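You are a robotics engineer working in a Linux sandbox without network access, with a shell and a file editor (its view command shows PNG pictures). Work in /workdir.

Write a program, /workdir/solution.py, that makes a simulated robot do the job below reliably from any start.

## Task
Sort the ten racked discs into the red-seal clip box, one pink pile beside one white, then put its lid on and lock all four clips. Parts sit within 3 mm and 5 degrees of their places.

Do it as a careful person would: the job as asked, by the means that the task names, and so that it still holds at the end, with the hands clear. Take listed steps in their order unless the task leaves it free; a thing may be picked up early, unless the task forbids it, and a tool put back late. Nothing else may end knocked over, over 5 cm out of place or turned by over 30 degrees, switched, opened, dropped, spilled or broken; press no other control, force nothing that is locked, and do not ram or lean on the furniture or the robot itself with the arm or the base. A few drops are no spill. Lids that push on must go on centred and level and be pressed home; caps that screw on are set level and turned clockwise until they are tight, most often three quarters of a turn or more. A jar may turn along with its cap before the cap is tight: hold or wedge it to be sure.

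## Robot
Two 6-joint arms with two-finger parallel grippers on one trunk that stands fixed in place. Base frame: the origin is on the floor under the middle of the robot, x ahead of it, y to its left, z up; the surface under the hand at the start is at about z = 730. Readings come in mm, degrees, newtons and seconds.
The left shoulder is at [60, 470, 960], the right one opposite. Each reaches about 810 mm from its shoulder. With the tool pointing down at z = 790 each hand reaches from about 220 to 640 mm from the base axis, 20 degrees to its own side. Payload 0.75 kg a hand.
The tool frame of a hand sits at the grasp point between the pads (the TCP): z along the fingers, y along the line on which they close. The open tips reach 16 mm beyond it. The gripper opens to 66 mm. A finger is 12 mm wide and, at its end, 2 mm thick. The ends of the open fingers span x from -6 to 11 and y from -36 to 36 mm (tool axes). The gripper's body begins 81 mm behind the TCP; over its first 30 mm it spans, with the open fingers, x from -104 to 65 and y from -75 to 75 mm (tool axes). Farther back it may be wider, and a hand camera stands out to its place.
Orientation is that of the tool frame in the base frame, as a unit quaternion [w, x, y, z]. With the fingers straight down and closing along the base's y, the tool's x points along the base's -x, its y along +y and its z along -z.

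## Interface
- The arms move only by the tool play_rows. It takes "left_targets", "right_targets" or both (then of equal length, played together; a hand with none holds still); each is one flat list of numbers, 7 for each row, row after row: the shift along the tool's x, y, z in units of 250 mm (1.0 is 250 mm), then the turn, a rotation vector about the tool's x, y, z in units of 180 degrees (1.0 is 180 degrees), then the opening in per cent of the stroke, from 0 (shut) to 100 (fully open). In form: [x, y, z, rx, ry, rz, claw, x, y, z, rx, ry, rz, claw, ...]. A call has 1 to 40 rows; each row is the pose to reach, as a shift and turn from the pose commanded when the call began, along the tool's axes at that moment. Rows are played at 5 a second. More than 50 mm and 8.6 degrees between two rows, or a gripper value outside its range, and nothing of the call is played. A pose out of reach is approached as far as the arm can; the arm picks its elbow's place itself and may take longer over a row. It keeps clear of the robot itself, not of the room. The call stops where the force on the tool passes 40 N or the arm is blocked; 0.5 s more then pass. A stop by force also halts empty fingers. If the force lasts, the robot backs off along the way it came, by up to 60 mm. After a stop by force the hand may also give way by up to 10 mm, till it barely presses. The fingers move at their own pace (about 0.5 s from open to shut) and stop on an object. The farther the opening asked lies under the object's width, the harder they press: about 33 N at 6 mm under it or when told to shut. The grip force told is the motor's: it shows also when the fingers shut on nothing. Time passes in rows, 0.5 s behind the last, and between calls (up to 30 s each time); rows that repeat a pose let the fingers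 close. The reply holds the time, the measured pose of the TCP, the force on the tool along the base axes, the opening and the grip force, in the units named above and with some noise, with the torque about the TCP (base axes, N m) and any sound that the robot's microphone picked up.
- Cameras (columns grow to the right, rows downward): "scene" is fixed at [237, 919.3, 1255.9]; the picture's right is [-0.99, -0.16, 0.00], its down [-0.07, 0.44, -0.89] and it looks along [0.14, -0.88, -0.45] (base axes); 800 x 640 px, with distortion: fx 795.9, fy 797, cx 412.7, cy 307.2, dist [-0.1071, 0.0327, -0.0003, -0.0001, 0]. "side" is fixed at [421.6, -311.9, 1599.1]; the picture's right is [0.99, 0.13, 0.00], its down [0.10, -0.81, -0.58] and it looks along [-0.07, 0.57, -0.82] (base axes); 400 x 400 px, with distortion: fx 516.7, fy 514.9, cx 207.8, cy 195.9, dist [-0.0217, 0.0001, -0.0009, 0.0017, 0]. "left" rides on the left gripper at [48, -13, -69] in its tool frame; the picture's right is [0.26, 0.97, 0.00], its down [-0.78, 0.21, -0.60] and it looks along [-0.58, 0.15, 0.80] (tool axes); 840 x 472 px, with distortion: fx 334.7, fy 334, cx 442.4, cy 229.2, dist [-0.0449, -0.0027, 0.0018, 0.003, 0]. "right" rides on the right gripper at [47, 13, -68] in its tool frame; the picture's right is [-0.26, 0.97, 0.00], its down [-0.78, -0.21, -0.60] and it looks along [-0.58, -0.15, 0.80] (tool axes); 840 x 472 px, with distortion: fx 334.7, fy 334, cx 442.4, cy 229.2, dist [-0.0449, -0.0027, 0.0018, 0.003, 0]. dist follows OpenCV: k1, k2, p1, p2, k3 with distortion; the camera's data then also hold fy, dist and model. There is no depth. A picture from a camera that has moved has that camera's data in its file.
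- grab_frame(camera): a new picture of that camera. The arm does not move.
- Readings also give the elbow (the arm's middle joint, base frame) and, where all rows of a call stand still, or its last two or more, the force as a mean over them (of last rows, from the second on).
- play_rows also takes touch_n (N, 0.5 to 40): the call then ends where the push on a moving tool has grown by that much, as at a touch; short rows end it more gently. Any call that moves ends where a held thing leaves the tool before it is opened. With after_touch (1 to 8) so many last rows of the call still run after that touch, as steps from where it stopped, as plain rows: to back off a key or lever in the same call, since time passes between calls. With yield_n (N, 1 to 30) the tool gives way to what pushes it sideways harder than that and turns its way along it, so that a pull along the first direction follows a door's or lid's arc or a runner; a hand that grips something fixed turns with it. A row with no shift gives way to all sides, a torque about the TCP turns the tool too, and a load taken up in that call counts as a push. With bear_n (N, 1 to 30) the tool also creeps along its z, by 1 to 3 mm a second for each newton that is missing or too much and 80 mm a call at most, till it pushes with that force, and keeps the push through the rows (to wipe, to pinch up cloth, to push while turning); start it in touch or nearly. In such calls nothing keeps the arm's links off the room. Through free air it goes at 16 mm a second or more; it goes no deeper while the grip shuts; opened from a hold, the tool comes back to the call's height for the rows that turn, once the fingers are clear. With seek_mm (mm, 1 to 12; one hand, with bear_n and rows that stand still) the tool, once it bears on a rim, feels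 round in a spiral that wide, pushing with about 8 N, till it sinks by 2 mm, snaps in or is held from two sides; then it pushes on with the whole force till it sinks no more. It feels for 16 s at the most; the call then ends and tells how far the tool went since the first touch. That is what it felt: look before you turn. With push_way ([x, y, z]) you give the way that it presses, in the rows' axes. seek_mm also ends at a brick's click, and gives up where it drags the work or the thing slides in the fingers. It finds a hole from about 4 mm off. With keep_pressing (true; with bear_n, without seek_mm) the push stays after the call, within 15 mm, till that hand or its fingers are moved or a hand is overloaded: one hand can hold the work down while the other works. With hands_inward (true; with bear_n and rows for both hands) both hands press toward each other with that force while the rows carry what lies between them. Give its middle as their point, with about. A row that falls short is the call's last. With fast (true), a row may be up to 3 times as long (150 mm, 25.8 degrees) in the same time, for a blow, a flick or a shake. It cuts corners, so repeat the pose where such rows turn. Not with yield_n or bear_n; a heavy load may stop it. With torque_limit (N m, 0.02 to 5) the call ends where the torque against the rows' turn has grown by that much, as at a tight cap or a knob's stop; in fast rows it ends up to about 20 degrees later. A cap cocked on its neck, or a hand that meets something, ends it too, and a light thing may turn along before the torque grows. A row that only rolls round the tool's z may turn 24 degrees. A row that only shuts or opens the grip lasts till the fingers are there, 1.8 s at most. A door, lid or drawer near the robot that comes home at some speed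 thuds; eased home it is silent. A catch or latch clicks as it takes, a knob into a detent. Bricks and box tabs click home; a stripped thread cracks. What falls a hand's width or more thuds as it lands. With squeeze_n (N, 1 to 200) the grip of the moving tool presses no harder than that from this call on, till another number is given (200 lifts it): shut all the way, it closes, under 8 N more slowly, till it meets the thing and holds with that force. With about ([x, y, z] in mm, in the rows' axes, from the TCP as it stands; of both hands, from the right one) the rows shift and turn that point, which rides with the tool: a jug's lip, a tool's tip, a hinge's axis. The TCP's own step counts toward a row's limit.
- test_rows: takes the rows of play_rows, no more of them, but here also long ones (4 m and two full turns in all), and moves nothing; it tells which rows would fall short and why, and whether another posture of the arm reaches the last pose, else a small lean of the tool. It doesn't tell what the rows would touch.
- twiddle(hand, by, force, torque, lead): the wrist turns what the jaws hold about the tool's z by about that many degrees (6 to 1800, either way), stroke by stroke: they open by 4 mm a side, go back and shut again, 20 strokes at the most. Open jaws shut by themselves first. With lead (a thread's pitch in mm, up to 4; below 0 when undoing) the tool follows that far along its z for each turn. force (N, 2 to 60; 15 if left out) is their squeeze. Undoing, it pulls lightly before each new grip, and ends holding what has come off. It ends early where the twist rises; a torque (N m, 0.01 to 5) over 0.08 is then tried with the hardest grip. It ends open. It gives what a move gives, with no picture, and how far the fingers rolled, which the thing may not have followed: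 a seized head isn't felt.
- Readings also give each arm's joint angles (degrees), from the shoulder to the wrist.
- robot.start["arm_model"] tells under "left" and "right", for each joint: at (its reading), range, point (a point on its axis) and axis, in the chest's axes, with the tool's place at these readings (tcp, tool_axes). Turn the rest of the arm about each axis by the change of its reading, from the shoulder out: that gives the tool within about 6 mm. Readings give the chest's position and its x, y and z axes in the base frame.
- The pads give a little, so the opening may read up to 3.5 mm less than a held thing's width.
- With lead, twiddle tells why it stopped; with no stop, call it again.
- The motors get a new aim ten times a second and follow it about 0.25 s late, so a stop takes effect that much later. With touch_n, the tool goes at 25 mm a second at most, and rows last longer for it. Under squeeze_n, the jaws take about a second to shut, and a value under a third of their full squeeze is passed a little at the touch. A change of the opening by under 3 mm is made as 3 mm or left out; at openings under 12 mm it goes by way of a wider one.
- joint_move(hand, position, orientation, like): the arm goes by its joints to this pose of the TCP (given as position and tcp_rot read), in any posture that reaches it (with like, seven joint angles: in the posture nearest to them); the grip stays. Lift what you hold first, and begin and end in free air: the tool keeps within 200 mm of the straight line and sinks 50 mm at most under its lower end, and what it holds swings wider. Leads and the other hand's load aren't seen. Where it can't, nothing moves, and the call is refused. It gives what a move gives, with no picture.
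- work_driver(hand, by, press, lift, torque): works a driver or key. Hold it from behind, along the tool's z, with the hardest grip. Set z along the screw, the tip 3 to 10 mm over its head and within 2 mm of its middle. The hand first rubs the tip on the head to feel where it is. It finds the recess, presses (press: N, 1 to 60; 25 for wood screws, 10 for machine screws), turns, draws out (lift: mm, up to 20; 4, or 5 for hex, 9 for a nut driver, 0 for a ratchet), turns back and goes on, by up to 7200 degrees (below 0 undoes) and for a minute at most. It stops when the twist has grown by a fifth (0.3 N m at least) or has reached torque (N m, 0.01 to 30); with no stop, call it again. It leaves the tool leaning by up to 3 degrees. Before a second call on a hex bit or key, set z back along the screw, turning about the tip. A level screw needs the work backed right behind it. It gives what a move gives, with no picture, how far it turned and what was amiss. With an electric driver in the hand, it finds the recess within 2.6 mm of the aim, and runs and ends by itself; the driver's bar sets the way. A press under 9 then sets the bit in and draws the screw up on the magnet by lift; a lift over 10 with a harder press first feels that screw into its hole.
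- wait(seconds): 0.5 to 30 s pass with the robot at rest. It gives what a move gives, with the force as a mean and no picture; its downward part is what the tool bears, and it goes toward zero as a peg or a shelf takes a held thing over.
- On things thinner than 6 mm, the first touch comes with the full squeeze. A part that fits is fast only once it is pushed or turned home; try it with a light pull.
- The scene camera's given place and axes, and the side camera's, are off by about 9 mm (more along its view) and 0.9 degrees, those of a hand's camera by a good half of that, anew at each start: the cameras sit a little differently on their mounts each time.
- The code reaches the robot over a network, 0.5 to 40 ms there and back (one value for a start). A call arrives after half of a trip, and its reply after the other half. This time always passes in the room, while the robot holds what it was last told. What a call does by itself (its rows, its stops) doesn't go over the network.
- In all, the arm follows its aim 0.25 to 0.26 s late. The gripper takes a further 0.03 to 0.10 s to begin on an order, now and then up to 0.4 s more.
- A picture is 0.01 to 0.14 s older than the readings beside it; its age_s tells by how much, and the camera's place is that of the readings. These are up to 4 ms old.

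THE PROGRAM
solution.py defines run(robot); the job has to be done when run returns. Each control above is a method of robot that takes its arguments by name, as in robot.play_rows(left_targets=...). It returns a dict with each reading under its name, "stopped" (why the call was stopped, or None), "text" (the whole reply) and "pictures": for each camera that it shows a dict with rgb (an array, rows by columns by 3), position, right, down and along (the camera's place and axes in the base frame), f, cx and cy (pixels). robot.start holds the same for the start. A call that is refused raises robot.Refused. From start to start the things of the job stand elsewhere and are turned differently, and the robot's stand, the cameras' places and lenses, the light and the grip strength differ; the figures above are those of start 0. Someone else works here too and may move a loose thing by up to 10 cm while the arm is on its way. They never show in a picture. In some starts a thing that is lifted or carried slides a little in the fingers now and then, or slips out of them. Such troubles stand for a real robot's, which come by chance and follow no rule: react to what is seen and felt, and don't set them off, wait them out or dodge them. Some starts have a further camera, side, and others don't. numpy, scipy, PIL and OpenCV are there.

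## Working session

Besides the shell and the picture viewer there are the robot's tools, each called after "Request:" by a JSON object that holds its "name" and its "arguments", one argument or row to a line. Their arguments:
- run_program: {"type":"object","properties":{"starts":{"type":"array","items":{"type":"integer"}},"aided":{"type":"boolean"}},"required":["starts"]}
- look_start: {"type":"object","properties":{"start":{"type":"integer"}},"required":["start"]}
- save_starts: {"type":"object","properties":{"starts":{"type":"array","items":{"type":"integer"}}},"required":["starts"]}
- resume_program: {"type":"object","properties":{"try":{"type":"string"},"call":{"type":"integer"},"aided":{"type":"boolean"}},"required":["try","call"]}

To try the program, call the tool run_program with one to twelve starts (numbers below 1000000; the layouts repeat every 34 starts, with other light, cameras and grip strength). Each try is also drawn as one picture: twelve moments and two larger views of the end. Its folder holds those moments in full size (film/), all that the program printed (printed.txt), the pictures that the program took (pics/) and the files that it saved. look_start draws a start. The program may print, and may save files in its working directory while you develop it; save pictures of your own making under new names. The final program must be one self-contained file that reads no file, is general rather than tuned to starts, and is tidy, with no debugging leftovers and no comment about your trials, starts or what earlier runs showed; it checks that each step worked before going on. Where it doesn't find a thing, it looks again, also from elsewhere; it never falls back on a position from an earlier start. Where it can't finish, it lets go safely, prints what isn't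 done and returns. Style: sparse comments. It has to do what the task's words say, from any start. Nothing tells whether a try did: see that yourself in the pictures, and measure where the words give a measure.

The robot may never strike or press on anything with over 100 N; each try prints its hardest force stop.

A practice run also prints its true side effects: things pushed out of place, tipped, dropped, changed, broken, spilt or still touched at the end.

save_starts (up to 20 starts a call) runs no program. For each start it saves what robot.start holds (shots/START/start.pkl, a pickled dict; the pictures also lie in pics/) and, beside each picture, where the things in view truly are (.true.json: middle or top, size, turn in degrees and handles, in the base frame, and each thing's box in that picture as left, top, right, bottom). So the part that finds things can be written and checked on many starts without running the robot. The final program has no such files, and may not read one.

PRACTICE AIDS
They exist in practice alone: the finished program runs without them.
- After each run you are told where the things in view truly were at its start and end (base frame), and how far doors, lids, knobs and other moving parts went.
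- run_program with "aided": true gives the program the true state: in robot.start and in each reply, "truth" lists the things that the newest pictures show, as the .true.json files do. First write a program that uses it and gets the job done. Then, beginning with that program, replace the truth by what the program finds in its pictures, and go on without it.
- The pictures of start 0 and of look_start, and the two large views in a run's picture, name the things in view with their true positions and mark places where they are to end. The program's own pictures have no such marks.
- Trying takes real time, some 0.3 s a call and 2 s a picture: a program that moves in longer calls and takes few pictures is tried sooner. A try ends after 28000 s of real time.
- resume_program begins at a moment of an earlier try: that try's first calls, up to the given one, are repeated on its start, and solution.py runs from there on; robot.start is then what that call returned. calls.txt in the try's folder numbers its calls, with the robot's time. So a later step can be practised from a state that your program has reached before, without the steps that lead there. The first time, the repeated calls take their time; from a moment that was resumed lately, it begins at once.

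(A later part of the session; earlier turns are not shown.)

```bash
cd /workdir && mkdir -p dev && cat > dev/summ.py <<'E'
import json,glob,pickle,os
for s in range(40):
    things={}
    for f in glob.glob(f'shots/{s}/pics/*.true.json'):
        for t in json.load(open(f))['things']:
            things[(t['name'],tuple(t['centre']))]=t
    st=pickle.load(open(f'shots/{s}/start.pkl','rb'))
    print('==',s,list(st['pictures']),'L',st['left_position'],'R',st['right_position'], 'scene',st['pictures']['scene']['position'], st['pictures']['scene']['rgb'].shape)
    nd=0
    for (n,c),t in sorted(things.items()):
        if 'disc' in n and 'rack' not in n:
            nd+=1; ds=t; continue
        if 'clip' in n and 'box' not in n: continue
        print('   ',n,c,t.get('size'),t.get('yaw'),t.get('foot_top_z'))
    print('    discs',nd,ds['name'],ds['size'],ds['centre'][2],ds['tilt'])
E
python3 dev/summ.py
```

```text
== 0 ['scene', 'right', 'left', 'side'] L [392.6, 388.9, 1057.5] R [287.0, -16.3, 981.2] scene [ 237.   919.3 1255.9] (640, 800, 3)
    disc rack (399.0, -4.0, 744.0) [82.0, 180.0, 28.0] -90.0 [730.0, 758.0]
    disc rack (494.0, 368.0, 744.0) [82.0, 180.0, 28.0] -115.0 [730.0, 758.0]
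    red-seal clip box (394.0, 158.0, 760.0) [159.0, 104.0, 60.0] -133.0 [730.0, 790.0]
    red-seal lid (564.0, 180.0, 776.0) [165.0, 110.0, 10.0] -96.0 [771.0, 781.0]
    discs 10 greeting disc [70.0, 70.0, 1.0] 775.0 90
== 1 ['scene', 'right', 'left', 'side'] L [331.2, 122.6, 1013.7] R [275.8, -84.2, 1063.7] scene [ 452.1 -691.  1246.1] (640, 800, 3)
    disc rack (450.0, 263.0, 744.0) [82.0, 180.0, 28.0] -88.0 [730.0, 758.0]
    lid block (547.0, 43.0, 752.0) [90.0, 50.0, 45.0] -75.0 [730.0, 775.0]
    red-seal clip box (351.0, 53.0, 760.0) [159.0, 104.0, 60.0] 103.0 [730.0, 790.0]
    red-seal lid (547.0, 43.0, 776.0) [165.0, 110.0, 10.0] -75.0 [771.0, 781.0]
    discs 10 greeting disc [70.0, 70.0, 1.0] 775.0 90
== 2 ['scene', 'right', 'left', 'side'] L [372.6, 187.7, 989.0] R [334.7, -108.3, 979.6] scene [ 485.2 -675.3 1065.1] (640, 800, 3)
    disc rack (484.0, 301.0, 744.0) [82.0, 180.0, 28.0] -72.0 [730.0, 758.0]
    disc rack (516.0, -109.0, 744.0) [82.0, 180.0, 28.0] -124.0 [730.0, 758.0]
    red-seal clip box (442.0, 104.0, 760.0) [159.0, 104.0, 60.0] -79.0 [730.0, 790.0]
    red-seal lid (577.0, 119.0, 776.0) [165.0, 110.0, 10.0] -79.0 [771.0, 781.0]
    discs 10 greeting disc [70.0, 70.0, 1.0] 775.0 90
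== 3 ['scene', 'right', 'left', 'side'] L [340.4, 242.3, 1068.6] R [280.2, -68.8, 1054.5] scene [ 466.2  918.9 1190.4] (640, 800, 3)
    disc rack (429.0, -80.0, 744.0) [82.0, 180.0, 28.0] -83.0 [730.0, 758.0]
    disc rack (457.0, 354.0, 744.0) [82.0, 180.0, 28.0] -95.0 [730.0, 758.0]
    red-seal clip box (419.0, 99.0, 760.0) [159.0, 104.0, 60.0] 113.0 [730.0, 790.0]
    red-seal lid (598.0, 167.0, 776.0) [165.0, 110.0, 10.0] -83.0 [771.0, 781.0]
    discs 10 greeting disc [70.0, 70.0, 1.0] 775.0 90
== 4 ['scene', 'right', 'left', 'side'] L [309.9, 170.7, 1079.4] R [337.2, -102.4, 985.0] scene [ 226.8 -712.5 1150. ] (640, 800, 3)
    disc rack (309.0, -123.0, 744.0) [82.0, 180.0, 28.0] -99.0 [730.0, 758.0]
    lid block (511.0, 55.0, 752.0) [90.0, 50.0, 45.0] -73.0 [730.0, 775.0]
    red-seal clip box (344.0, 28.0, 760.0) [159.0, 104.0, 60.0] -156.0 [730.0, 790.0]
    red-seal lid (511.0, 55.0, 776.0) [165.0, 110.0, 10.0] -73.0 [771.0, 781.0]
    discs 10 greeting disc [70.0, 70.0, 1.0] 775.0 90
== 5 ['scene', 'right', 'left', 'side'] L [364.3, 336.9, 1080.5] R [348.0, -53.6, 1000.2] scene [ 130.  -676.8 1067.6] (640, 800, 3)
    disc rack (310.0, 328.0, 744.0) [82.0, 180.0, 28.0] -83.0 [730.0, 758.0]
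    disc rack (339.0, -55.0, 744.0) [82.0, 180.0, 28.0] -82.0 [730.0, 758.0]
    red-seal clip box (328.0, 109.0, 760.0) [159.0, 104.0, 60.0] -126.0 [730.0, 790.0]
    red-seal lid (499.0, 141.0, 776.0) [165.0, 110.0, 10.0] -84.0 [771.0, 781.0]
    discs 10 greeting disc [70.0, 70.0, 1.0] 775.0 90
== 6 ['scene', 'right', 'left', 'side'] L [332.8, 253.4, 1075.4] R [352.7, -11.7, 993.8] scene [ 131.5 1175.  1356.9] (640, 800, 3)
    disc rack (354.0, -77.0, 744.0) [82.0, 180.0, 28.0] -112.0 [730.0, 758.0]
    lid block (473.0, 120.0, 752.0) [90.0, 50.0, 45.0] -98.0 [730.0, 775.0]
    red-seal clip box (309.0, 195.0, 760.0) [159.0, 104.0, 60.0] 151.0 [730.0, 790.0]
    red-seal lid (473.0, 120.0, 776.0) [165.0, 110.0, 10.0] -98.0 [771.0, 781.0]
    discs 10 greeting disc [70.0, 70.0, 1.0] 775.0 90
== 7 ['scene', 'right', 'left', 'side'] L [425.4, 361.2, 1041.6] R [282.5, -53.7, 1056.0] scene [ 369.3 -647.2 1210.6] (640, 800, 3)
    disc rack (310.0, 333.0, 744.0) [82.0, 180.0, 28.0] -107.0 [730.0, 758.0]
    red-seal clip box (284.0, 128.0, 760.0) [159.0, 104.0, 60.0] -117.0 [730.0, 790.0]
    red-seal lid (457.0, 100.0, 776.0) [165.0, 110.0, 10.0] -82.0 [771.0, 781.0]
    discs 10 greeting disc [70.0, 70.0, 1.0] 775.0 90
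== 8 ['scene', 'right', 'left', 'side'] L [278.2, 76.5, 1067.8] R [330.0, -123.5, 985.0] scene [ 237.1 -739.5 1048.1] (640, 800, 3)
    disc rack (369.0, -168.0, 744.0) [82.0, 180.0, 28.0] -113.0 [730.0, 758.0]
    lid block (507.0, 30.0, 752.0) [90.0, 50.0, 45.0] -94.0 [730.0, 775.0]
    red-seal clip box (321.0, 18.0, 760.0) [159.0, 104.0, 60.0] -43.0 [730.0, 790.0]
    red-seal lid (507.0, 30.0, 776.0) [165.0, 110.0, 10.0] -94.0 [771.0, 781.0]
    discs 10 greeting disc [70.0, 70.0, 1.0] 775.0 90
== 9 ['scene', 'right', 'left', 'side'] L [366.0, 200.2, 1000.8] R [349.1, -44.9, 957.9] scene [ 123.6  916.8 1121. ] (640, 800, 3)
    disc rack (299.0, -106.0, 744.0) [82.0, 180.0, 28.0] -99.0 [730.0, 758.0]
    lid block (493.0, 10.0, 752.0) [90.0, 50.0, 45.0] -111.0 [730.0, 775.0]
    red-seal clip box (338.0, 102.0, 760.0) [159.0, 104.0, 60.0] -42.0 [730.0, 790.0]
    red-seal lid (493.0, 10.0, 776.0) [165.0, 110.0, 10.0] -111.0 [771.0, 781.0]
    discs 10 greeting disc [70.0, 70.0, 1.0] 775.0 90
== 10 ['scene', 'right', 'left', 'side'] L [344.6, 308.6, 1043.4] R [288.7, 0.0, 1032.7] scene [ 581.3  936.9 1074.5] (640, 800, 3)
    disc rack (396.0, 375.0, 744.0) [82.0, 180.0, 28.0] -78.0 [730.0, 758.0]
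    disc rack (415.0, -75.0, 744.0) [82.0, 180.0, 28.0] -87.0 [730.0, 758.0]
    red-seal clip box (360.0, 212.0, 760.0) [159.0, 104.0, 60.0] 177.0 [730.0, 790.0]
    red-seal lid (555.0, 190.0, 776.0) [165.0, 110.0, 10.0] -76.0 [771.0, 781.0]
    discs 10 greeting disc [70.0, 70.0, 1.0] 775.0 90
== 11 ['scene', 'right', 'left', 'side'] L [326.5, 135.1, 1031.5] R [275.2, -85.8, 1057.6] scene [ 459.6 -699.4 1116.1] (640, 800, 3)
    disc rack (359.0, 276.0, 744.0) [82.0, 180.0, 28.0] -111.0 [730.0, 758.0]
    lid block (542.0, 19.0, 752.0) [90.0, 50.0, 45.0] -93.0 [730.0, 775.0]
    red-seal clip box (365.0, 33.0, 760.0) [159.0, 104.0, 60.0] 25.0 [730.0, 790.0]
    red-seal lid (542.0, 19.0, 776.0) [165.0, 110.0, 10.0] -93.0 [771.0, 781.0]
    discs 10 greeting disc [70.0, 70.0, 1.0] 775.0 90
== 12 ['scene', 'right', 'left', 'side'] L [344.0, 237.6, 1088.4] R [336.6, -104.4, 1042.7] scene [ 487.7  841.5 1261. ] (640, 800, 3)
    disc rack (392.0, -76.0, 744.0) [82.0, 180.0, 28.0] -90.0 [730.0, 758.0]
    disc rack (393.0, 286.0, 744.0) [82.0, 180.0, 28.0] -103.0 [730.0, 758.0]
    red-seal clip box (377.0, 76.0, 760.0) [159.0, 104.0, 60.0] 5.0 [730.0, 790.0]
    red-seal lid (562.0, 95.0, 776.0) [165.0, 110.0, 10.0] -76.0 [771.0, 781.0]
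    discs 10 greeting disc [70.0, 70.0, 1.0] 775.0 90
== 13 ['scene', 'right', 'left', 'side'] L [339.9, 291.5, 1084.6] R [352.1, -11.5, 958.0] scene [ 492.1  857.4 1175.3] (640, 800, 3)
    disc rack (391.0, -55.0, 744.0) [82.0, 180.0, 28.0] -92.0 [730.0, 758.0]
    lid block (476.0, 109.0, 752.0) [90.0, 50.0, 45.0] -93.0 [730.0, 775.0]
    red-seal clip box (307.0, 188.0, 760.0) [159.0, 104.0, 60.0] 33.0 [730.0, 790.0]
    red-seal lid (476.0, 109.0, 776.0) [165.0, 110.0, 10.0] -93.0 [771.0, 781.0]
    discs 10 greeting disc [70.0, 70.0, 1.0] 775.0 90
== 14 ['scene', 'right', 'left', 'side'] L [316.1, 158.8, 1045.3] R [386.8, -154.4, 980.1] scene [ 333.2  859.1 1174.6] (640, 800, 3)
    disc rack (325.0, -138.0, 744.0) [82.0, 180.0, 28.0] -97.0 [730.0, 758.0]
    red-seal clip box (324.0, 28.0, 760.0) [159.0, 104.0, 60.0] 53.0 [730.0, 790.0]
    red-seal lid (514.0, 71.0, 776.0) [165.0, 110.0, 10.0] -91.0 [771.0, 781.0]
    discs 10 greeting disc [70.0, 70.0, 1.0] 775.0 90
== 15 ['scene', 'right', 'left', 'side'] L [327.3, 449.5, 1044.6] R [286.6, 22.2, 957.8] scene [ 265.8 -626.7 1071.8] (640, 800, 3)
    disc rack (308.0, 395.0, 744.0) [82.0, 180.0, 28.0] -97.0 [730.0, 758.0]
    disc rack (403.0, -5.0, 744.0) [82.0, 180.0, 28.0] -91.0 [730.0, 758.0]
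    red-seal clip box (336.0, 266.0, 760.0) [159.0, 104.0, 60.0] 180.0 [730.0, 790.0]
    red-seal lid (512.0, 190.0, 776.0) [165.0, 110.0, 10.0] -94.0 [771.0, 781.0]
    discs 10 greeting disc [70.0, 70.0, 1.0] 775.0 90
== 16 ['scene', 'right', 'left', 'side'] L [349.2, 42.0, 1008.5] R [388.2, -306.1, 1073.1] scene [  335.5 -1167.7  1167.9] (640, 800, 3)
    disc rack (316.0, 195.0, 744.0) [82.0, 180.0, 28.0] -95.0 [730.0, 758.0]
    lid block (511.0, -45.0, 752.0) [90.0, 50.0, 45.0] -103.0 [730.0, 775.0]
    red-seal clip box (327.0, -34.0, 760.0) [159.0, 104.0, 60.0] 20.0 [730.0, 790.0]
    red-seal lid (511.0, -45.0, 776.0) [165.0, 110.0, 10.0] -103.0 [771.0, 781.0]
    discs 10 greeting disc [70.0, 70.0, 1.0] 775.0 90
== 17 ['scene', 'right', 'left', 'side'] L [346.1, 355.9, 1071.5] R [285.3, 33.4, 956.7] scene [ 270.9  962.6 1075.3] (640, 800, 3)
    disc rack (332.0, 35.0, 744.0) [82.0, 180.0, 28.0] -98.0 [730.0, 758.0]
    disc rack (335.0, 371.0, 744.0) [82.0, 180.0, 28.0] -75.0 [730.0, 758.0]
    red-seal clip box (358.0, 193.0, 760.0) [159.0, 104.0, 60.0] -84.0 [730.0, 790.0]
    red-seal lid (493.0, 197.0, 776.0) [165.0, 110.0, 10.0] -84.0 [771.0, 781.0]
    discs 10 greeting disc [70.0, 70.0, 1.0] 775.0 90
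== 18 ['scene', 'right', 'left', 'side'] L [383.9, 344.6, 1056.7] R [350.2, -36.0, 1003.9] scene [ 406.1  874.9 1155.1] (640, 800, 3)
    disc rack (416.0, 347.0, 744.0) [82.0, 180.0, 28.0] -94.0 [730.0, 758.0]
    disc rack (436.0, -114.0, 744.0) [82.0, 180.0, 28.0] -116.0 [730.0, 758.0]
    red-seal clip box (400.0, 172.0, 760.0) [159.0, 104.0, 60.0] 60.0 [730.0, 790.0]
    red-seal lid (585.0, 112.0, 776.0) [165.0, 110.0, 10.0] -88.0 [771.0, 781.0]
    discs 10 greeting disc [70.0, 70.0, 1.0] 775.0 90
== 19 ['scene', 'right', 'left', 'side'] L [325.0, 137.9, 1032.0] R [330.0, -124.2, 1040.5] scene [ 225.5 -773.  1059.5] (640, 800, 3)
    disc rack (295.0, 237.0, 744.0) [82.0, 180.0, 28.0] -91.0 [730.0, 758.0]
    red-seal clip box (318.0, 47.0, 760.0) [159.0, 104.0, 60.0] -7.0 [730.0, 790.0]
    red-seal lid (494.0, 68.0, 776.0) [165.0, 110.0, 10.0] -85.0 [771.0, 781.0]
    discs 10 greeting disc [70.0, 70.0, 1.0] 775.0 90
== 20 ['scene', 'right', 'left', 'side'] L [354.8, 353.8, 1067.0] R [352.2, -4.8, 957.1] scene [ 391.6 -616.4 1127. ] (640, 800, 3)
    disc rack (368.0, 0.0, 744.0) [82.0, 180.0, 28.0] -90.0 [730.0, 758.0]
    lid block (487.0, 164.0, 752.0) [90.0, 50.0, 45.0] -81.0 [730.0, 775.0]
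    red-seal clip box (352.0, 151.0, 760.0) [159.0, 104.0, 60.0] -81.0 [730.0, 790.0]
    red-seal lid (487.0, 164.0, 776.0) [165.0, 110.0, 10.0] -81.0 [771.0, 781.0]
    discs 10 greeting disc [70.0, 70.0, 1.0] 775.0 90
== 21 ['scene', 'right', 'left', 'side'] L [394.1, 134.6, 959.5] R [260.0, -126.8, 1081.9] scene [ 343.3  795.  1066.6] (640, 800, 3)
    disc rack (416.0, 226.0, 744.0) [82.0, 180.0, 28.0] -111.0 [730.0, 758.0]
    lid block (489.0, 40.0, 752.0) [90.0, 50.0, 45.0] -91.0 [730.0, 775.0]
    red-seal clip box (311.0, 50.0, 760.0) [159.0, 104.0, 60.0] 148.0 [730.0, 790.0]
    red-seal lid (489.0, 40.0, 776.0) [165.0, 110.0, 10.0] -91.0 [771.0, 781.0]
    discs 10 greeting disc [70.0, 70.0, 1.0] 775.0 90
== 22 ['scene', 'right', 'left', 'side'] L [326.9, 322.7, 1060.1] R [352.0, -5.4, 957.4] scene [ 493.3  882.1 1098.6] (640, 800, 3)
    disc rack (423.0, -33.0, 744.0) [82.0, 180.0, 28.0] -95.0 [730.0, 758.0]
    lid block (489.0, 143.0, 752.0) [90.0, 50.0, 45.0] -104.0 [730.0, 775.0]
    red-seal clip box (318.0, 154.0, 760.0) [159.0, 104.0, 60.0] -137.0 [730.0, 790.0]
    red-seal lid (489.0, 143.0, 776.0) [165.0, 110.0, 10.0] -104.0 [771.0, 781.0]
    discs 10 greeting disc [70.0, 70.0, 1.0] 775.0 90
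== 23 ['scene', 'right', 'left', 'side'] L [326.8, 431.5, 1049.3] R [351.6, -9.5, 957.9] scene [ 101.7  938.7 1222.9] (640, 800, 3)
    disc rack (353.0, 445.0, 744.0) [82.0, 180.0, 28.0] -99.0 [730.0, 758.0]
    disc rack (376.0, -44.0, 744.0) [82.0, 180.0, 28.0] -84.0 [730.0, 758.0]
    red-seal clip box (306.0, 213.0, 760.0) [159.0, 104.0, 60.0] -107.0 [730.0, 790.0]
    red-seal lid (481.0, 185.0, 776.0) [165.0, 110.0, 10.0] -111.0 [771.0, 781.0]
    discs 10 greeting disc [70.0, 70.0, 1.0] 775.0 90
== 24 ['scene', 'right', 'left', 'side'] L [329.1, 128.3, 1054.7] R [328.3, -128.9, 1031.4] scene [  327.8 -1071.   1174.8] (640, 800, 3)
    disc rack (317.0, -142.0, 744.0) [82.0, 180.0, 28.0] -87.0 [730.0, 758.0]
    red-seal clip box (298.0, 47.0, 760.0) [159.0, 104.0, 60.0] -57.0 [730.0, 790.0]
    red-seal lid (484.0, 56.0, 776.0) [165.0, 110.0, 10.0] -93.0 [771.0, 781.0]
    discs 10 greeting disc [70.0, 70.0, 1.0] 775.0 90
== 25 ['scene', 'right', 'left', 'side'] L [328.0, 351.0, 996.9] R [287.6, 15.6, 979.8] scene [ 153.   934.9 1130.9] (640, 800, 3)
    disc rack (331.0, -21.0, 744.0) [82.0, 180.0, 28.0] -94.0 [730.0, 758.0]
    disc rack (361.0, 374.0, 744.0) [82.0, 180.0, 28.0] -83.0 [730.0, 758.0]
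    red-seal clip box (325.0, 152.0, 760.0) [159.0, 104.0, 60.0] 136.0 [730.0, 790.0]
    red-seal lid (503.0, 188.0, 776.0) [165.0, 110.0, 10.0] -91.0 [771.0, 781.0]
    discs 10 greeting disc [70.0, 70.0, 1.0] 775.0 90
== 26 ['scene', 'right', 'left', 'side'] L [398.4, 341.0, 1026.0] R [351.8, -10.1, 958.3] scene [ 222.8  898.8 1196.4] (640, 800, 3)
    disc rack (444.0, -48.0, 744.0) [82.0, 180.0, 28.0] -88.0 [730.0, 758.0]
    red-seal clip box (340.0, 207.0, 760.0) [159.0, 104.0, 60.0] 117.0 [730.0, 790.0]
    red-seal lid (513.0, 184.0, 776.0) [165.0, 110.0, 10.0] -108.0 [771.0, 781.0]
    discs 10 greeting disc [70.0, 70.0, 1.0] 775.0 90
== 27 ['scene', 'right', 'left', 'side'] L [360.9, 208.8, 1008.6] R [275.0, -86.9, 1077.2] scene [ 499.   801.  1114.8] (640, 800, 3)
    disc rack (518.0, 265.0, 744.0) [82.0, 180.0, 28.0] -94.0 [730.0, 758.0]
    lid block (573.0, 60.0, 752.0) [90.0, 50.0, 45.0] -83.0 [730.0, 775.0]
    red-seal clip box (380.0, 75.0, 760.0) [159.0, 104.0, 60.0] -81.0 [730.0, 790.0]
    red-seal lid (573.0, 60.0, 776.0) [165.0, 110.0, 10.0] -83.0 [771.0, 781.0]
    discs 10 greeting disc [70.0, 70.0, 1.0] 775.0 90
== 28 ['scene', 'right', 'left', 'side'] L [281.0, 67.1, 1078.6] R [303.8, -179.6, 1068.8] scene [ 221.1 -701.3 1211.8] (640, 800, 3)
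    disc rack (365.0, -171.0, 744.0) [82.0, 180.0, 28.0] -101.0 [730.0, 758.0]
    red-seal clip box (362.0, -11.0, 760.0) [159.0, 104.0, 60.0] 8.0 [730.0, 790.0]
    red-seal lid (530.0, 26.0, 776.0) [165.0, 110.0, 10.0] -91.0 [771.0, 781.0]
    discs 10 greeting disc [70.0, 70.0, 1.0] 775.0 90
== 29 ['scene', 'right', 'left', 'side'] L [399.5, 238.4, 1019.5] R [349.1, -47.6, 958.8] scene [ 615.  -587.4 1244.8] (640, 800, 3)
    disc rack (483.0, 313.0, 744.0) [82.0, 180.0, 28.0] -97.0 [730.0, 758.0]
    disc rack (491.0, -110.0, 744.0) [82.0, 180.0, 28.0] -120.0 [730.0, 758.0]
    red-seal clip box (419.0, 150.0, 760.0) [159.0, 104.0, 60.0] -92.0 [730.0, 790.0]
    red-seal lid (585.0, 96.0, 776.0) [165.0, 110.0, 10.0] -88.0 [771.0, 781.0]
    discs 10 greeting disc [70.0, 70.0, 1.0] 775.0 90
== 30 ['scene', 'right', 'left', 'side'] L [329.1, 257.5, 1074.5] R [345.2, -67.3, 985.2] scene [ 399.1 -667.5 1163.4] (640, 800, 3)
    disc rack (405.0, 304.0, 744.0) [82.0, 180.0, 28.0] -84.0 [730.0, 758.0]
    disc rack (424.0, -83.0, 744.0) [82.0, 180.0, 28.0] -93.0 [730.0, 758.0]
    red-seal clip box (386.0, 133.0, 760.0) [159.0, 104.0, 60.0] -77.0 [730.0, 790.0]
    red-seal lid (558.0, 124.0, 776.0) [165.0, 110.0, 10.0] -106.0 [771.0, 781.0]
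    discs 10 greeting disc [70.0, 70.0, 1.0] 775.0 90
== 31 ['scene', 'right', 'left', 'side'] L [340.0, 325.9, 1008.2] R [287.8, -19.3, 1045.1] scene [ 283.7  990.3 1066.8] (640, 800, 3)
    disc rack (345.0, -13.0, 744.0) [82.0, 180.0, 28.0] -59.0 [730.0, 758.0]
    disc rack (435.0, 398.0, 744.0) [82.0, 180.0, 28.0] -70.0 [730.0, 758.0]
    red-seal clip box (332.0, 216.0, 760.0) [159.0, 104.0, 60.0] -113.0 [730.0, 790.0]
    red-seal lid (505.0, 188.0, 776.0) [165.0, 110.0, 10.0] -94.0 [771.0, 781.0]
    discs 10 greeting disc [70.0, 70.0, 1.0] 775.0 90
== 32 ['scene', 'right', 'left', 'side'] L [305.5, 178.0, 1085.6] R [336.5, -104.7, 996.1] scene [ 108.7  827.6 1217. ] (640, 800, 3)
    disc rack (332.0, -113.0, 744.0) [82.0, 180.0, 28.0] -92.0 [730.0, 758.0]
    lid block (450.0, 84.0, 752.0) [90.0, 50.0, 45.0] -99.0 [730.0, 775.0]
    red-seal clip box (296.0, 59.0, 760.0) [159.0, 104.0, 60.0] -103.0 [730.0, 790.0]
    red-seal lid (450.0, 84.0, 776.0) [165.0, 110.0, 10.0] -99.0 [771.0, 781.0]
    discs 10 greeting disc [70.0, 70.0, 1.0] 775.0 90
== 33 ['scene', 'right', 'left', 'side'] L [348.3, 229.5, 1010.3] R [273.5, -91.5, 1067.5] scene [ 232.5 -698.5 1214.7] (640, 800, 3)
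    disc rack (381.0, 305.0, 744.0) [82.0, 180.0, 28.0] -120.0 [730.0, 758.0]
    lid block (496.0, 118.0, 752.0) [90.0, 50.0, 45.0] -79.0 [730.0, 775.0]
    red-seal clip box (346.0, 82.0, 760.0) [159.0, 104.0, 60.0] 121.0 [730.0, 790.0]
    red-seal lid (496.0, 118.0, 776.0) [165.0, 110.0, 10.0] -79.0 [771.0, 781.0]
    discs 10 greeting disc [70.0, 70.0, 1.0] 775.0 90
== 34 ['scene', 'right', 'left', 'side'] L [355.9, 272.5, 1026.9] R [348.6, -47.5, 958.5] scene [ 401.3  965.3 1156.4] (640, 800, 3)
    disc rack (399.0, -4.0, 744.0) [82.0, 180.0, 28.0] -90.0 [730.0, 758.0]
    disc rack (494.0, 368.0, 744.0) [82.0, 180.0, 28.0] -115.0 [730.0, 758.0]
    red-seal clip box (394.0, 158.0, 760.0) [159.0, 104.0, 60.0] -133.0 [730.0, 790.0]
    red-seal lid (564.0, 180.0, 776.0) [165.0, 110.0, 10.0] -96.0 [771.0, 781.0]
    discs 10 greeting disc [70.0, 70.0, 1.0] 775.0 90
== 35 ['scene', 'right', 'left', 'side'] L [268.6, 107.0, 1066.2] R [377.7, -176.5, 1004.3] scene [  95.1  767.5 1159. ] (640, 800, 3)
    disc rack (421.0, -166.0, 744.0) [82.0, 180.0, 28.0] -82.0 [730.0, 758.0]
    lid block (548.0, 42.0, 752.0) [90.0, 50.0, 45.0] -75.0 [730.0, 775.0]
    red-seal clip box (351.0, 53.0, 760.0) [159.0, 104.0, 60.0] 103.0 [730.0, 790.0]
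    red-seal lid (548.0, 42.0, 776.0) [165.0, 110.0, 10.0] -75.0 [771.0, 781.0]
    discs 10 greeting disc [70.0, 70.0, 1.0] 775.0 90
== 36 ['scene', 'right', 'left', 'side'] L [369.0, 195.0, 1023.3] R [353.8, -680.1, 971.1] scene [ 605.3  781.8 1148.2] (640, 800, 3)
    disc rack (484.0, 300.0, 744.0) [82.0, 180.0, 28.0] -72.0 [730.0, 758.0]
    lid block (577.0, 119.0, 752.0) [90.0, 50.0, 45.0] -79.0 [730.0, 775.0]
    red-seal clip box (442.0, 104.0, 760.0) [159.0, 104.0, 60.0] -79.0 [730.0, 790.0]
    red-seal lid (577.0, 119.0, 776.0) [165.0, 110.0, 10.0] -79.0 [771.0, 781.0]
    discs 10 greeting disc [70.0, 70.0, 1.0] 775.0 90
== 37 ['scene', 'right', 'left', 'side'] L [341.8, 240.2, 1076.2] R [278.1, -76.4, 1071.9] scene [ 532.6 -642.5 1250.3] (640, 800, 3)
    disc rack (429.0, -80.0, 744.0) [82.0, 180.0, 28.0] -83.0 [730.0, 758.0]
    disc rack (457.0, 354.0, 744.0) [82.0, 180.0, 28.0] -95.0 [730.0, 758.0]
    red-seal clip box (419.0, 99.0, 760.0) [159.0, 104.0, 60.0] 113.0 [730.0, 790.0]
    red-seal lid (598.0, 167.0, 776.0) [165.0, 110.0, 10.0] -83.0 [771.0, 781.0]
    discs 10 greeting disc [70.0, 70.0, 1.0] 775.0 90
== 38 ['scene', 'right', 'left', 'side'] L [362.6, 207.0, 981.0] R [264.4, -115.1, 1086.9] scene [ 252.9  885.  1135.2] (640, 800, 3)
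    disc rack (401.0, 296.0, 744.0) [82.0, 180.0, 28.0] -86.0 [730.0, 758.0]
    lid block (511.0, 55.0, 752.0) [90.0, 50.0, 45.0] -73.0 [730.0, 775.0]
    red-seal clip box (344.0, 28.0, 760.0) [159.0, 104.0, 60.0] -156.0 [730.0, 790.0]
    red-seal lid (511.0, 55.0, 776.0) [165.0, 110.0, 10.0] -73.0 [771.0, 781.0]
    discs 10 greeting disc [70.0, 70.0, 1.0] 775.0 90
== 39 ['scene', 'right', 'left', 'side'] L [422.9, 403.2, 1023.5] R [347.0, -57.3, 958.1] scene [ 262.5  895.3 1234.9] (640, 800, 3)
    disc rack (339.0, -55.0, 744.0) [82.0, 180.0, 28.0] -82.0 [730.0, 758.0]
    red-seal clip box (328.0, 109.0, 760.0) [159.0, 104.0, 60.0] -126.0 [730.0, 790.0]
    red-seal lid (499.0, 141.0, 776.0) [165.0, 110.0, 10.0] -84.0 [771.0, 781.0]
    discs 10 greeting disc [70.0, 70.0, 1.0] 775.0 90
```

```bash
cd /workdir && cat > dev/mont.py <<'E'
import sys,pickle,cv2,numpy as np
cam=sys.argv[1]; ss=[int(x) for x in sys.argv[4:]]; sc=float(sys.argv[2]); nc=int(sys.argv[3])
ims=[]
for s in ss:
    st=pickle.load(open(f'shots/{s}/start.pkl','rb'))
    im=st['pictures'][cam]['rgb'][:,:,::-1].copy()
    im=cv2.resize(im,None,fx=sc,fy=sc,interpolation=cv2.INTER_AREA)
    cv2.putText(im,str(s),(5,20),0,0.7,(0,255,255),2)
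    ims.append(im)
while len(ims)%nc: ims.append(ims[0]*0)
cv2.imwrite('dev/m.png',np.vstack([np.hstack(ims[i:i+nc]) for i in range(0,len(ims),nc)]))
E
python3 dev/mont.py scene 0.6 3 1 2 3 4 5 6 7 8 9
```

```text
(no output)
```

View /workdir/dev/m.png

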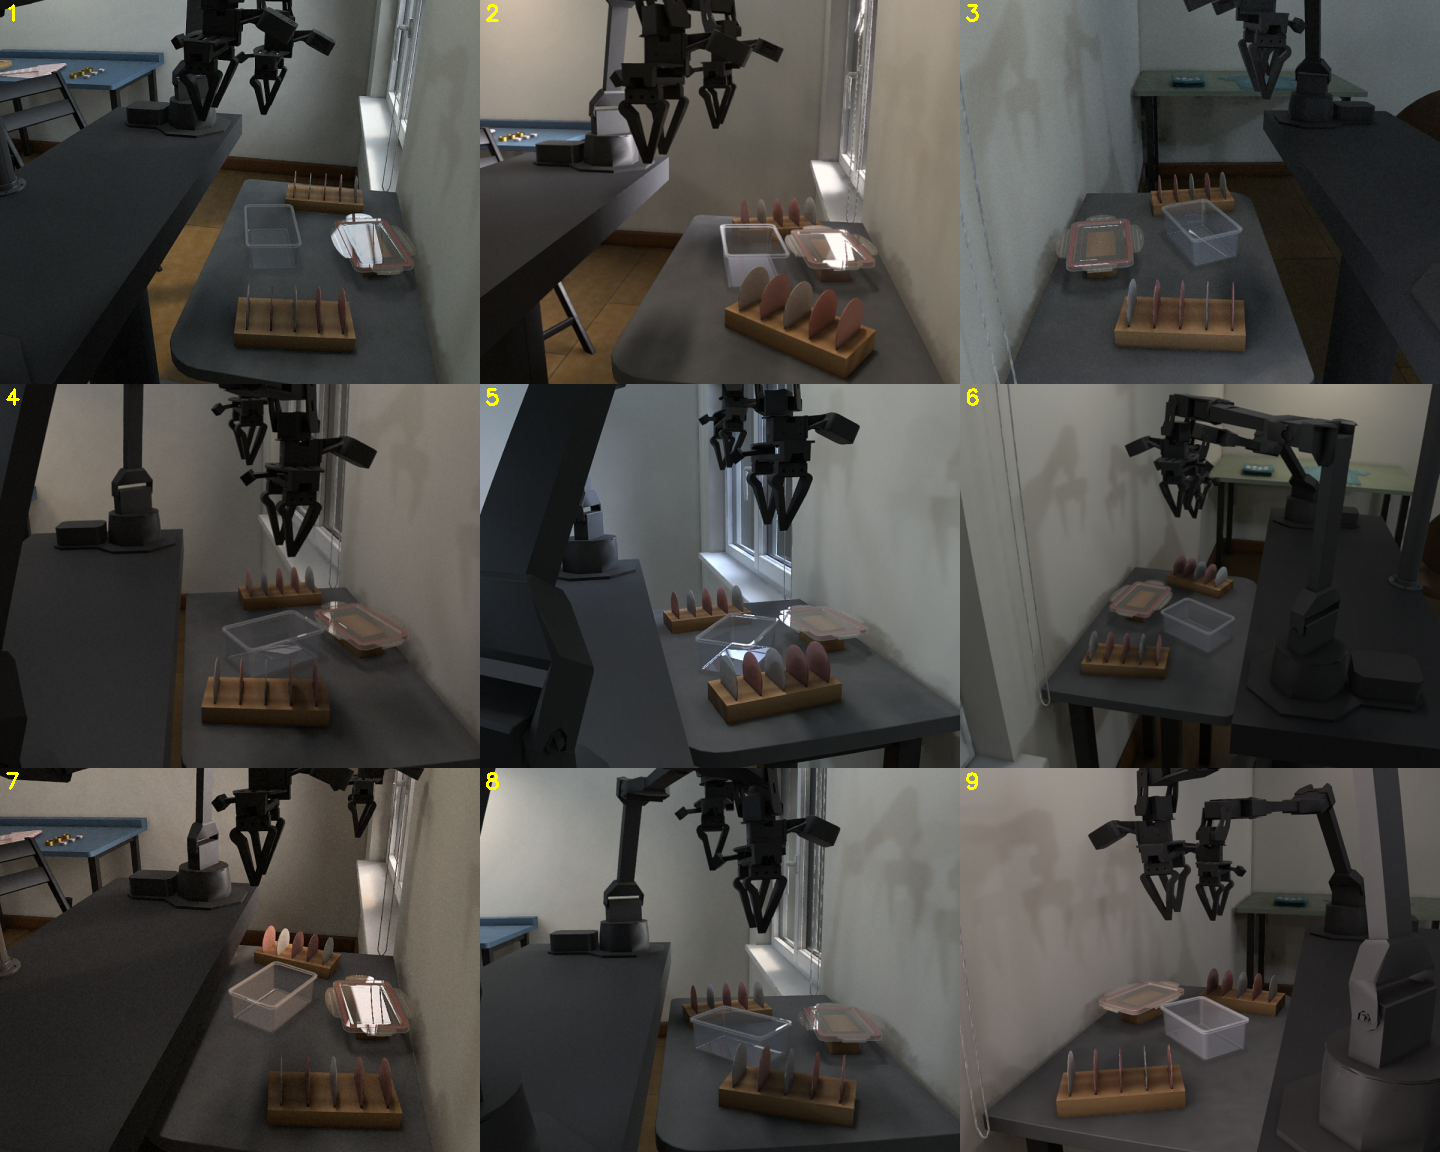

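```bash
cd /workdir && python3 dev/mont.py side 0.9 4 1 2 3 4 5 6 7 8 9 10 11 12 && cp dev/m.png dev/m1.png && python3 - <<'E'
import pickle,cv2,numpy as np
ims=[]
for s,(x0,y0) in [(3,(130,280)),(2,(380,320)),(9,(200,290)),(7,(360,250))]:
    st=pickle.load(open(f'/workdir/shots/{s}/start.pkl','rb'))
    im=st['pictures']['scene']['rgb'][y0:y0+220,x0:x0+350,::-1]
    im=(255*(im/255.)**0.7).astype(np.uint8)
    ims.append(cv2.resize(im,None,fx=2.2,fy=2.2,interpolation=cv2.INTER_CUBIC))
cv2.imwrite('/workdir/dev/m.png',np.vstack([np.hstack(ims[:2]),np.hstack(ims[2:])]))
E
```

```text
(no output)
```

View /workdir/dev/m1.png

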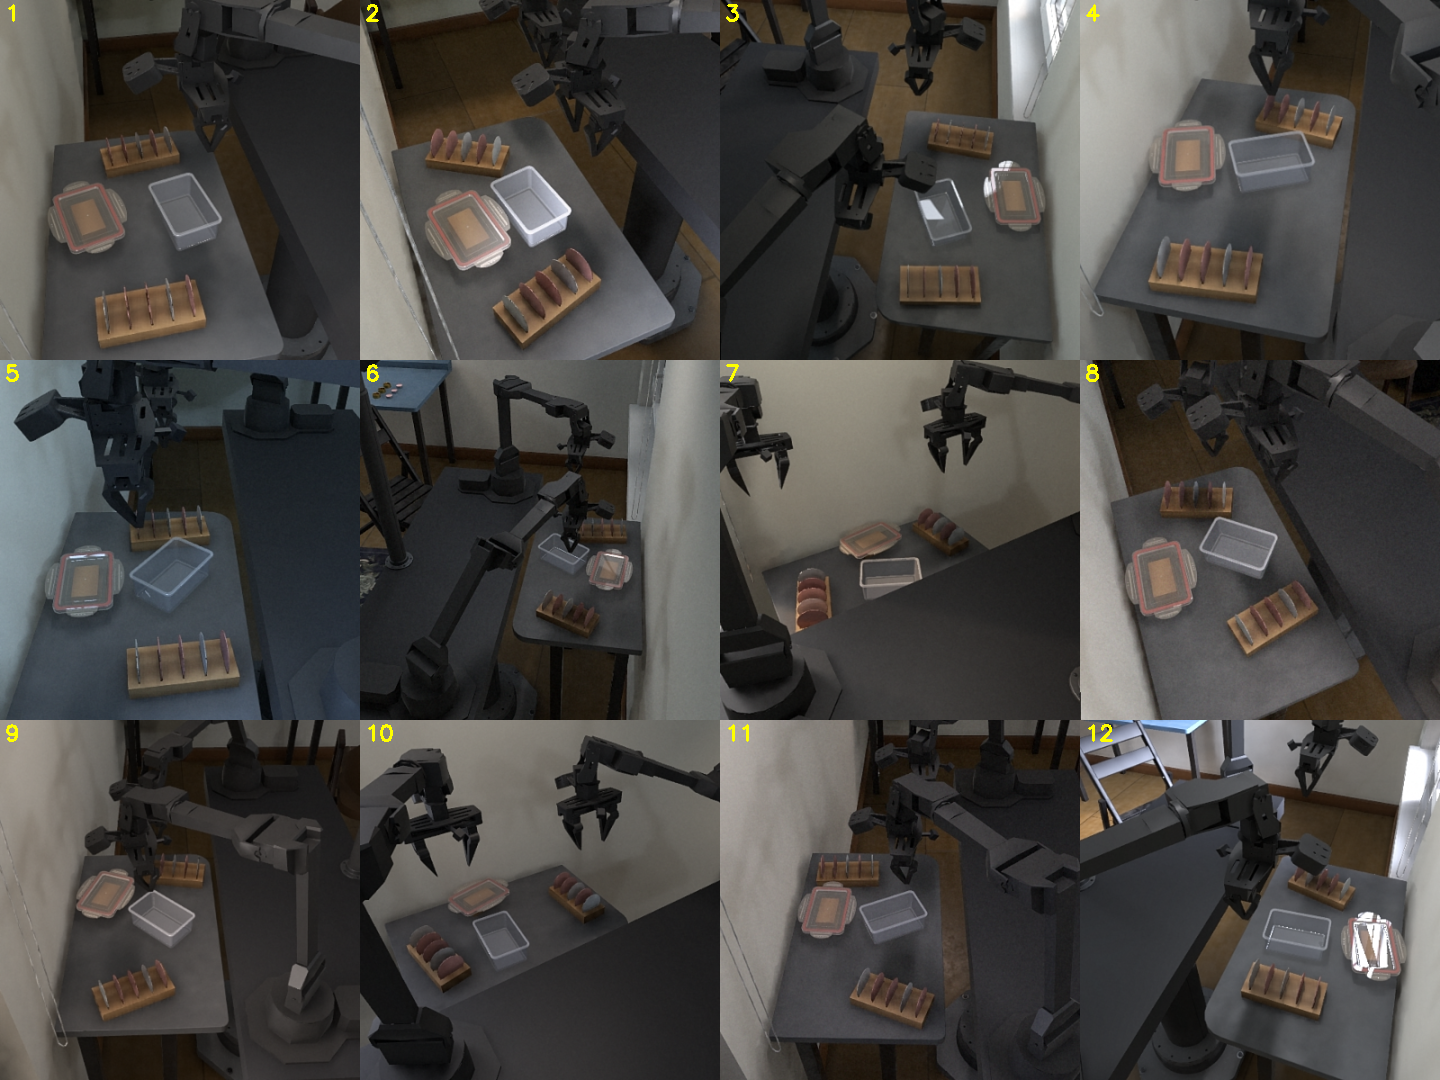

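View /workdir/dev/m.png

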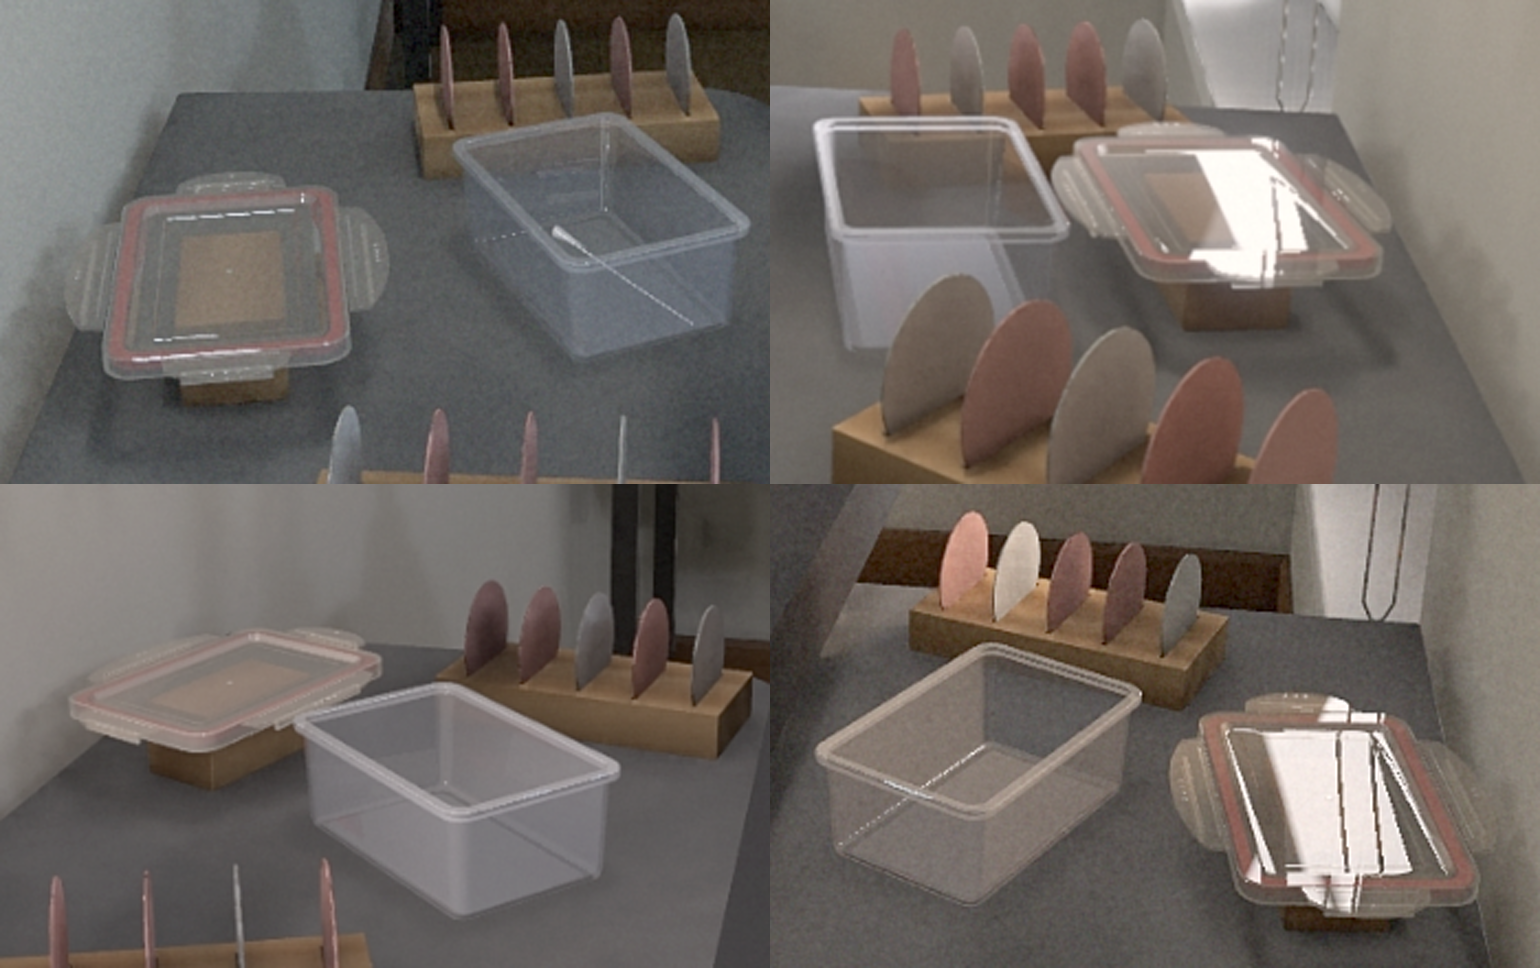

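Request:
{"name": "look_start", "arguments": {
  "start": 17
}}

```text
time_s: 0.0
left_position: [346.1, 355.9, 1071.5]
left_tcp_rot: [-0.006, 0.001, 1.0, 0.003]
left_wrist_force: [-1.3, 0.2, -0.2]
left_torque: [-0.05, -0.06, 0.02]
left_gripper_width: 66.0
left_grasp_force: 0.0
left_joint angles: [21.7, -9.2, 0.0, 98.2, 0.0, 91.9, 21.6]
left_elbow: [69.9, 465.9, 1266.1]
right_position: [285.3, 33.4, 956.7]
right_tcp_rot: [-0.004, -0.002, 1.0, -0.009]
right_wrist_force: [0.7, 2.7, -0.6]
right_torque: [-0.01, 0.03, -0.02]
right_gripper_width: 66.0
right_grasp_force: 0.1
right_joint angles: [65.8, 45.9, 0.0, 38.4, 0.1, 96.9, 65.5]
right_elbow: [165.0, -236.2, 1125.8]
chest position: [0.1, 0.1, 960.0]
chest axes: [[1.0, -0.0002, 0.0], [0.0002, 1.0, 0.0], [0.0, 0.0, 1.0]]
pictures: runs/003_start17/pics/000_scene.png, runs/003_start17/pics/000_right.png, runs/003_start17/pics/000_left.png, runs/003_start17/pics/000_side.png
```

```bash
cd /workdir && cat > dev/base0.py <<'E'
import numpy as np, pickle, time, cv2
from scipy.spatial.transform import Rotation as Rot
def rv(v): return Rot.from_rotvec(np.radians(v)).as_matrix()
def pose(R,p):
    T=np.eye(4); T[:3,:3]=R; T[:3,3]=p; return T
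DOWN=np.diag([-1.,1,-1])
def tool(p,yaw=0,ty=0,tx=0):
    return pose(rv([0,0,yaw])@DOWN@rv([0,ty,0])@rv([tx,0,0]),p)
class Bot:
    def __init__(s,robot):
        s.r=robot; s.last=robot.start; s.log=[]
        s.cmd={h:s.read(h) for h in('left','right')}
        s.op={h:s.last[h+'_gripper_width'] for h in('left','right')}
    def read(s,h):
        q=s.last[h+'_tcp_rot']
        return pose(Rot.from_quat([q[1],q[2],q[3],q[0]]).as_matrix(),s.last[h+'_position'])
    def rows(s,h,Ts,ops):
        C=np.linalg.inv(s.cmd[h]); out=[]
        for T,o in zip(Ts,ops):
            D=C@T
            out+=list(D[:3,3]/250)+list(Rot.from_matrix(D[:3,:3]).as_rotvec()/np.pi)+[float(np.clip(o/66*100,0,100))]
        return [float(x) for x in out]
    def play(s,h,Ts,ops,**k):
        s.last=s.r.play_rows(**{h+'_targets':s.rows(h,Ts,ops)},**k)
        s.cmd[h]=Ts[-1]; s.op[h]=ops[-1]
        if s.last['stopped']:
            print('STOP',s.last['stopped']); s.cmd[h]=s.read(h)
        s.log.append(dict(kind='move',h=h,cmd=s.cmd[h].copy(),rep={a:b for a,b in s.last.items() if a!='pictures'}))
        return s.last
    def go(s,h,T,op=None,step=35,ang=7,hold=0,**k):
        A=s.cmd[h]; op=s.op[h] if op is None else op
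        w=Rot.from_matrix(A[:3,:3].T@T[:3,:3]).as_rotvec(degrees=True)
        n=int(max(1,np.ceil(np.linalg.norm(T[:3,3]-A[:3,3])/step),np.ceil(np.linalg.norm(w)/ang)))
        Ts=[pose(A[:3,:3]@rv(w*i/n),A[:3,3]+(T[:3,3]-A[:3,3])*i/n) for i in range(1,n+1)]+[T]*hold
        for i in range(0,len(Ts),40):
            s.play(h,Ts[i:i+40],[op]*len(Ts[i:i+40]),**k)
            if s.last['stopped']: break
        return s.last
    def err(s,h,T=None):
        T=s.cmd[h] if T is None else T; M=s.read(h)
        return M[:3,3]-T[:3,3], Rot.from_matrix(M[:3,:3]@T[:3,:3].T).as_rotvec(degrees=True)
    def snap(s,c,tag=''):
        r=s.r.grab_frame(camera=c)
        s.log.append(dict(kind='pic',cam=c,tag=tag,rep=r,read={a:b for a,b in s.last.items() if a!='pictures'}))
        return r
    def save(s): pickle.dump(s.log,open('log.pkl','wb'))
np.set_printoptions(precision=1,suppress=True,linewidth=160)
E
cat > dev/e1.py <<'E'
def run(robot):
    b=Bot(robot); h='left'
    print(robot.start.get('truth'))
    print([m for m in dir(robot) if not m.startswith('_')])
    b.go('right',tool([300,-300,1000]))
    for i,T in enumerate([tool([500,200,950]),tool([520,190,860]),tool([520,190,820]),tool([555,290,830],-90,0),tool([555,300,800],-90,-25),tool([370,160,900]),tool([370,160,840])]):
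        if i==5: b.go(h,tool([450,250,930]))
        t=time.time(); r=b.go(h,T); 
        print(i,b.err(h),time.time()-t,list(r['pictures']) if 'pictures' in r else None)
        t=time.time(); r=b.snap(h); print(time.time()-t, list(r))
        if i in(0,): print(b.last['text']); print(r['text'])
    b.go(h,tool([370,160,900]),op=0,hold=3); b.snap(h); b.snap('scene')
    T=b.cmd[h].copy()
    for ax in range(3):
      for d in [1,1,1,1,1,1,2,2,-1,-1,-1,-1,-1,-1,-2,-2]:
        T=T.copy(); T[ax,3]+=d; b.go(h,T); print(ax,d,b.read(h)[:3,3],b.err(h),b.last['left_wrist_force'],b.last['time_s'])
    b.save()
E
cat dev/base0.py dev/e1.py > solution.py
```

```text
(no output)
```

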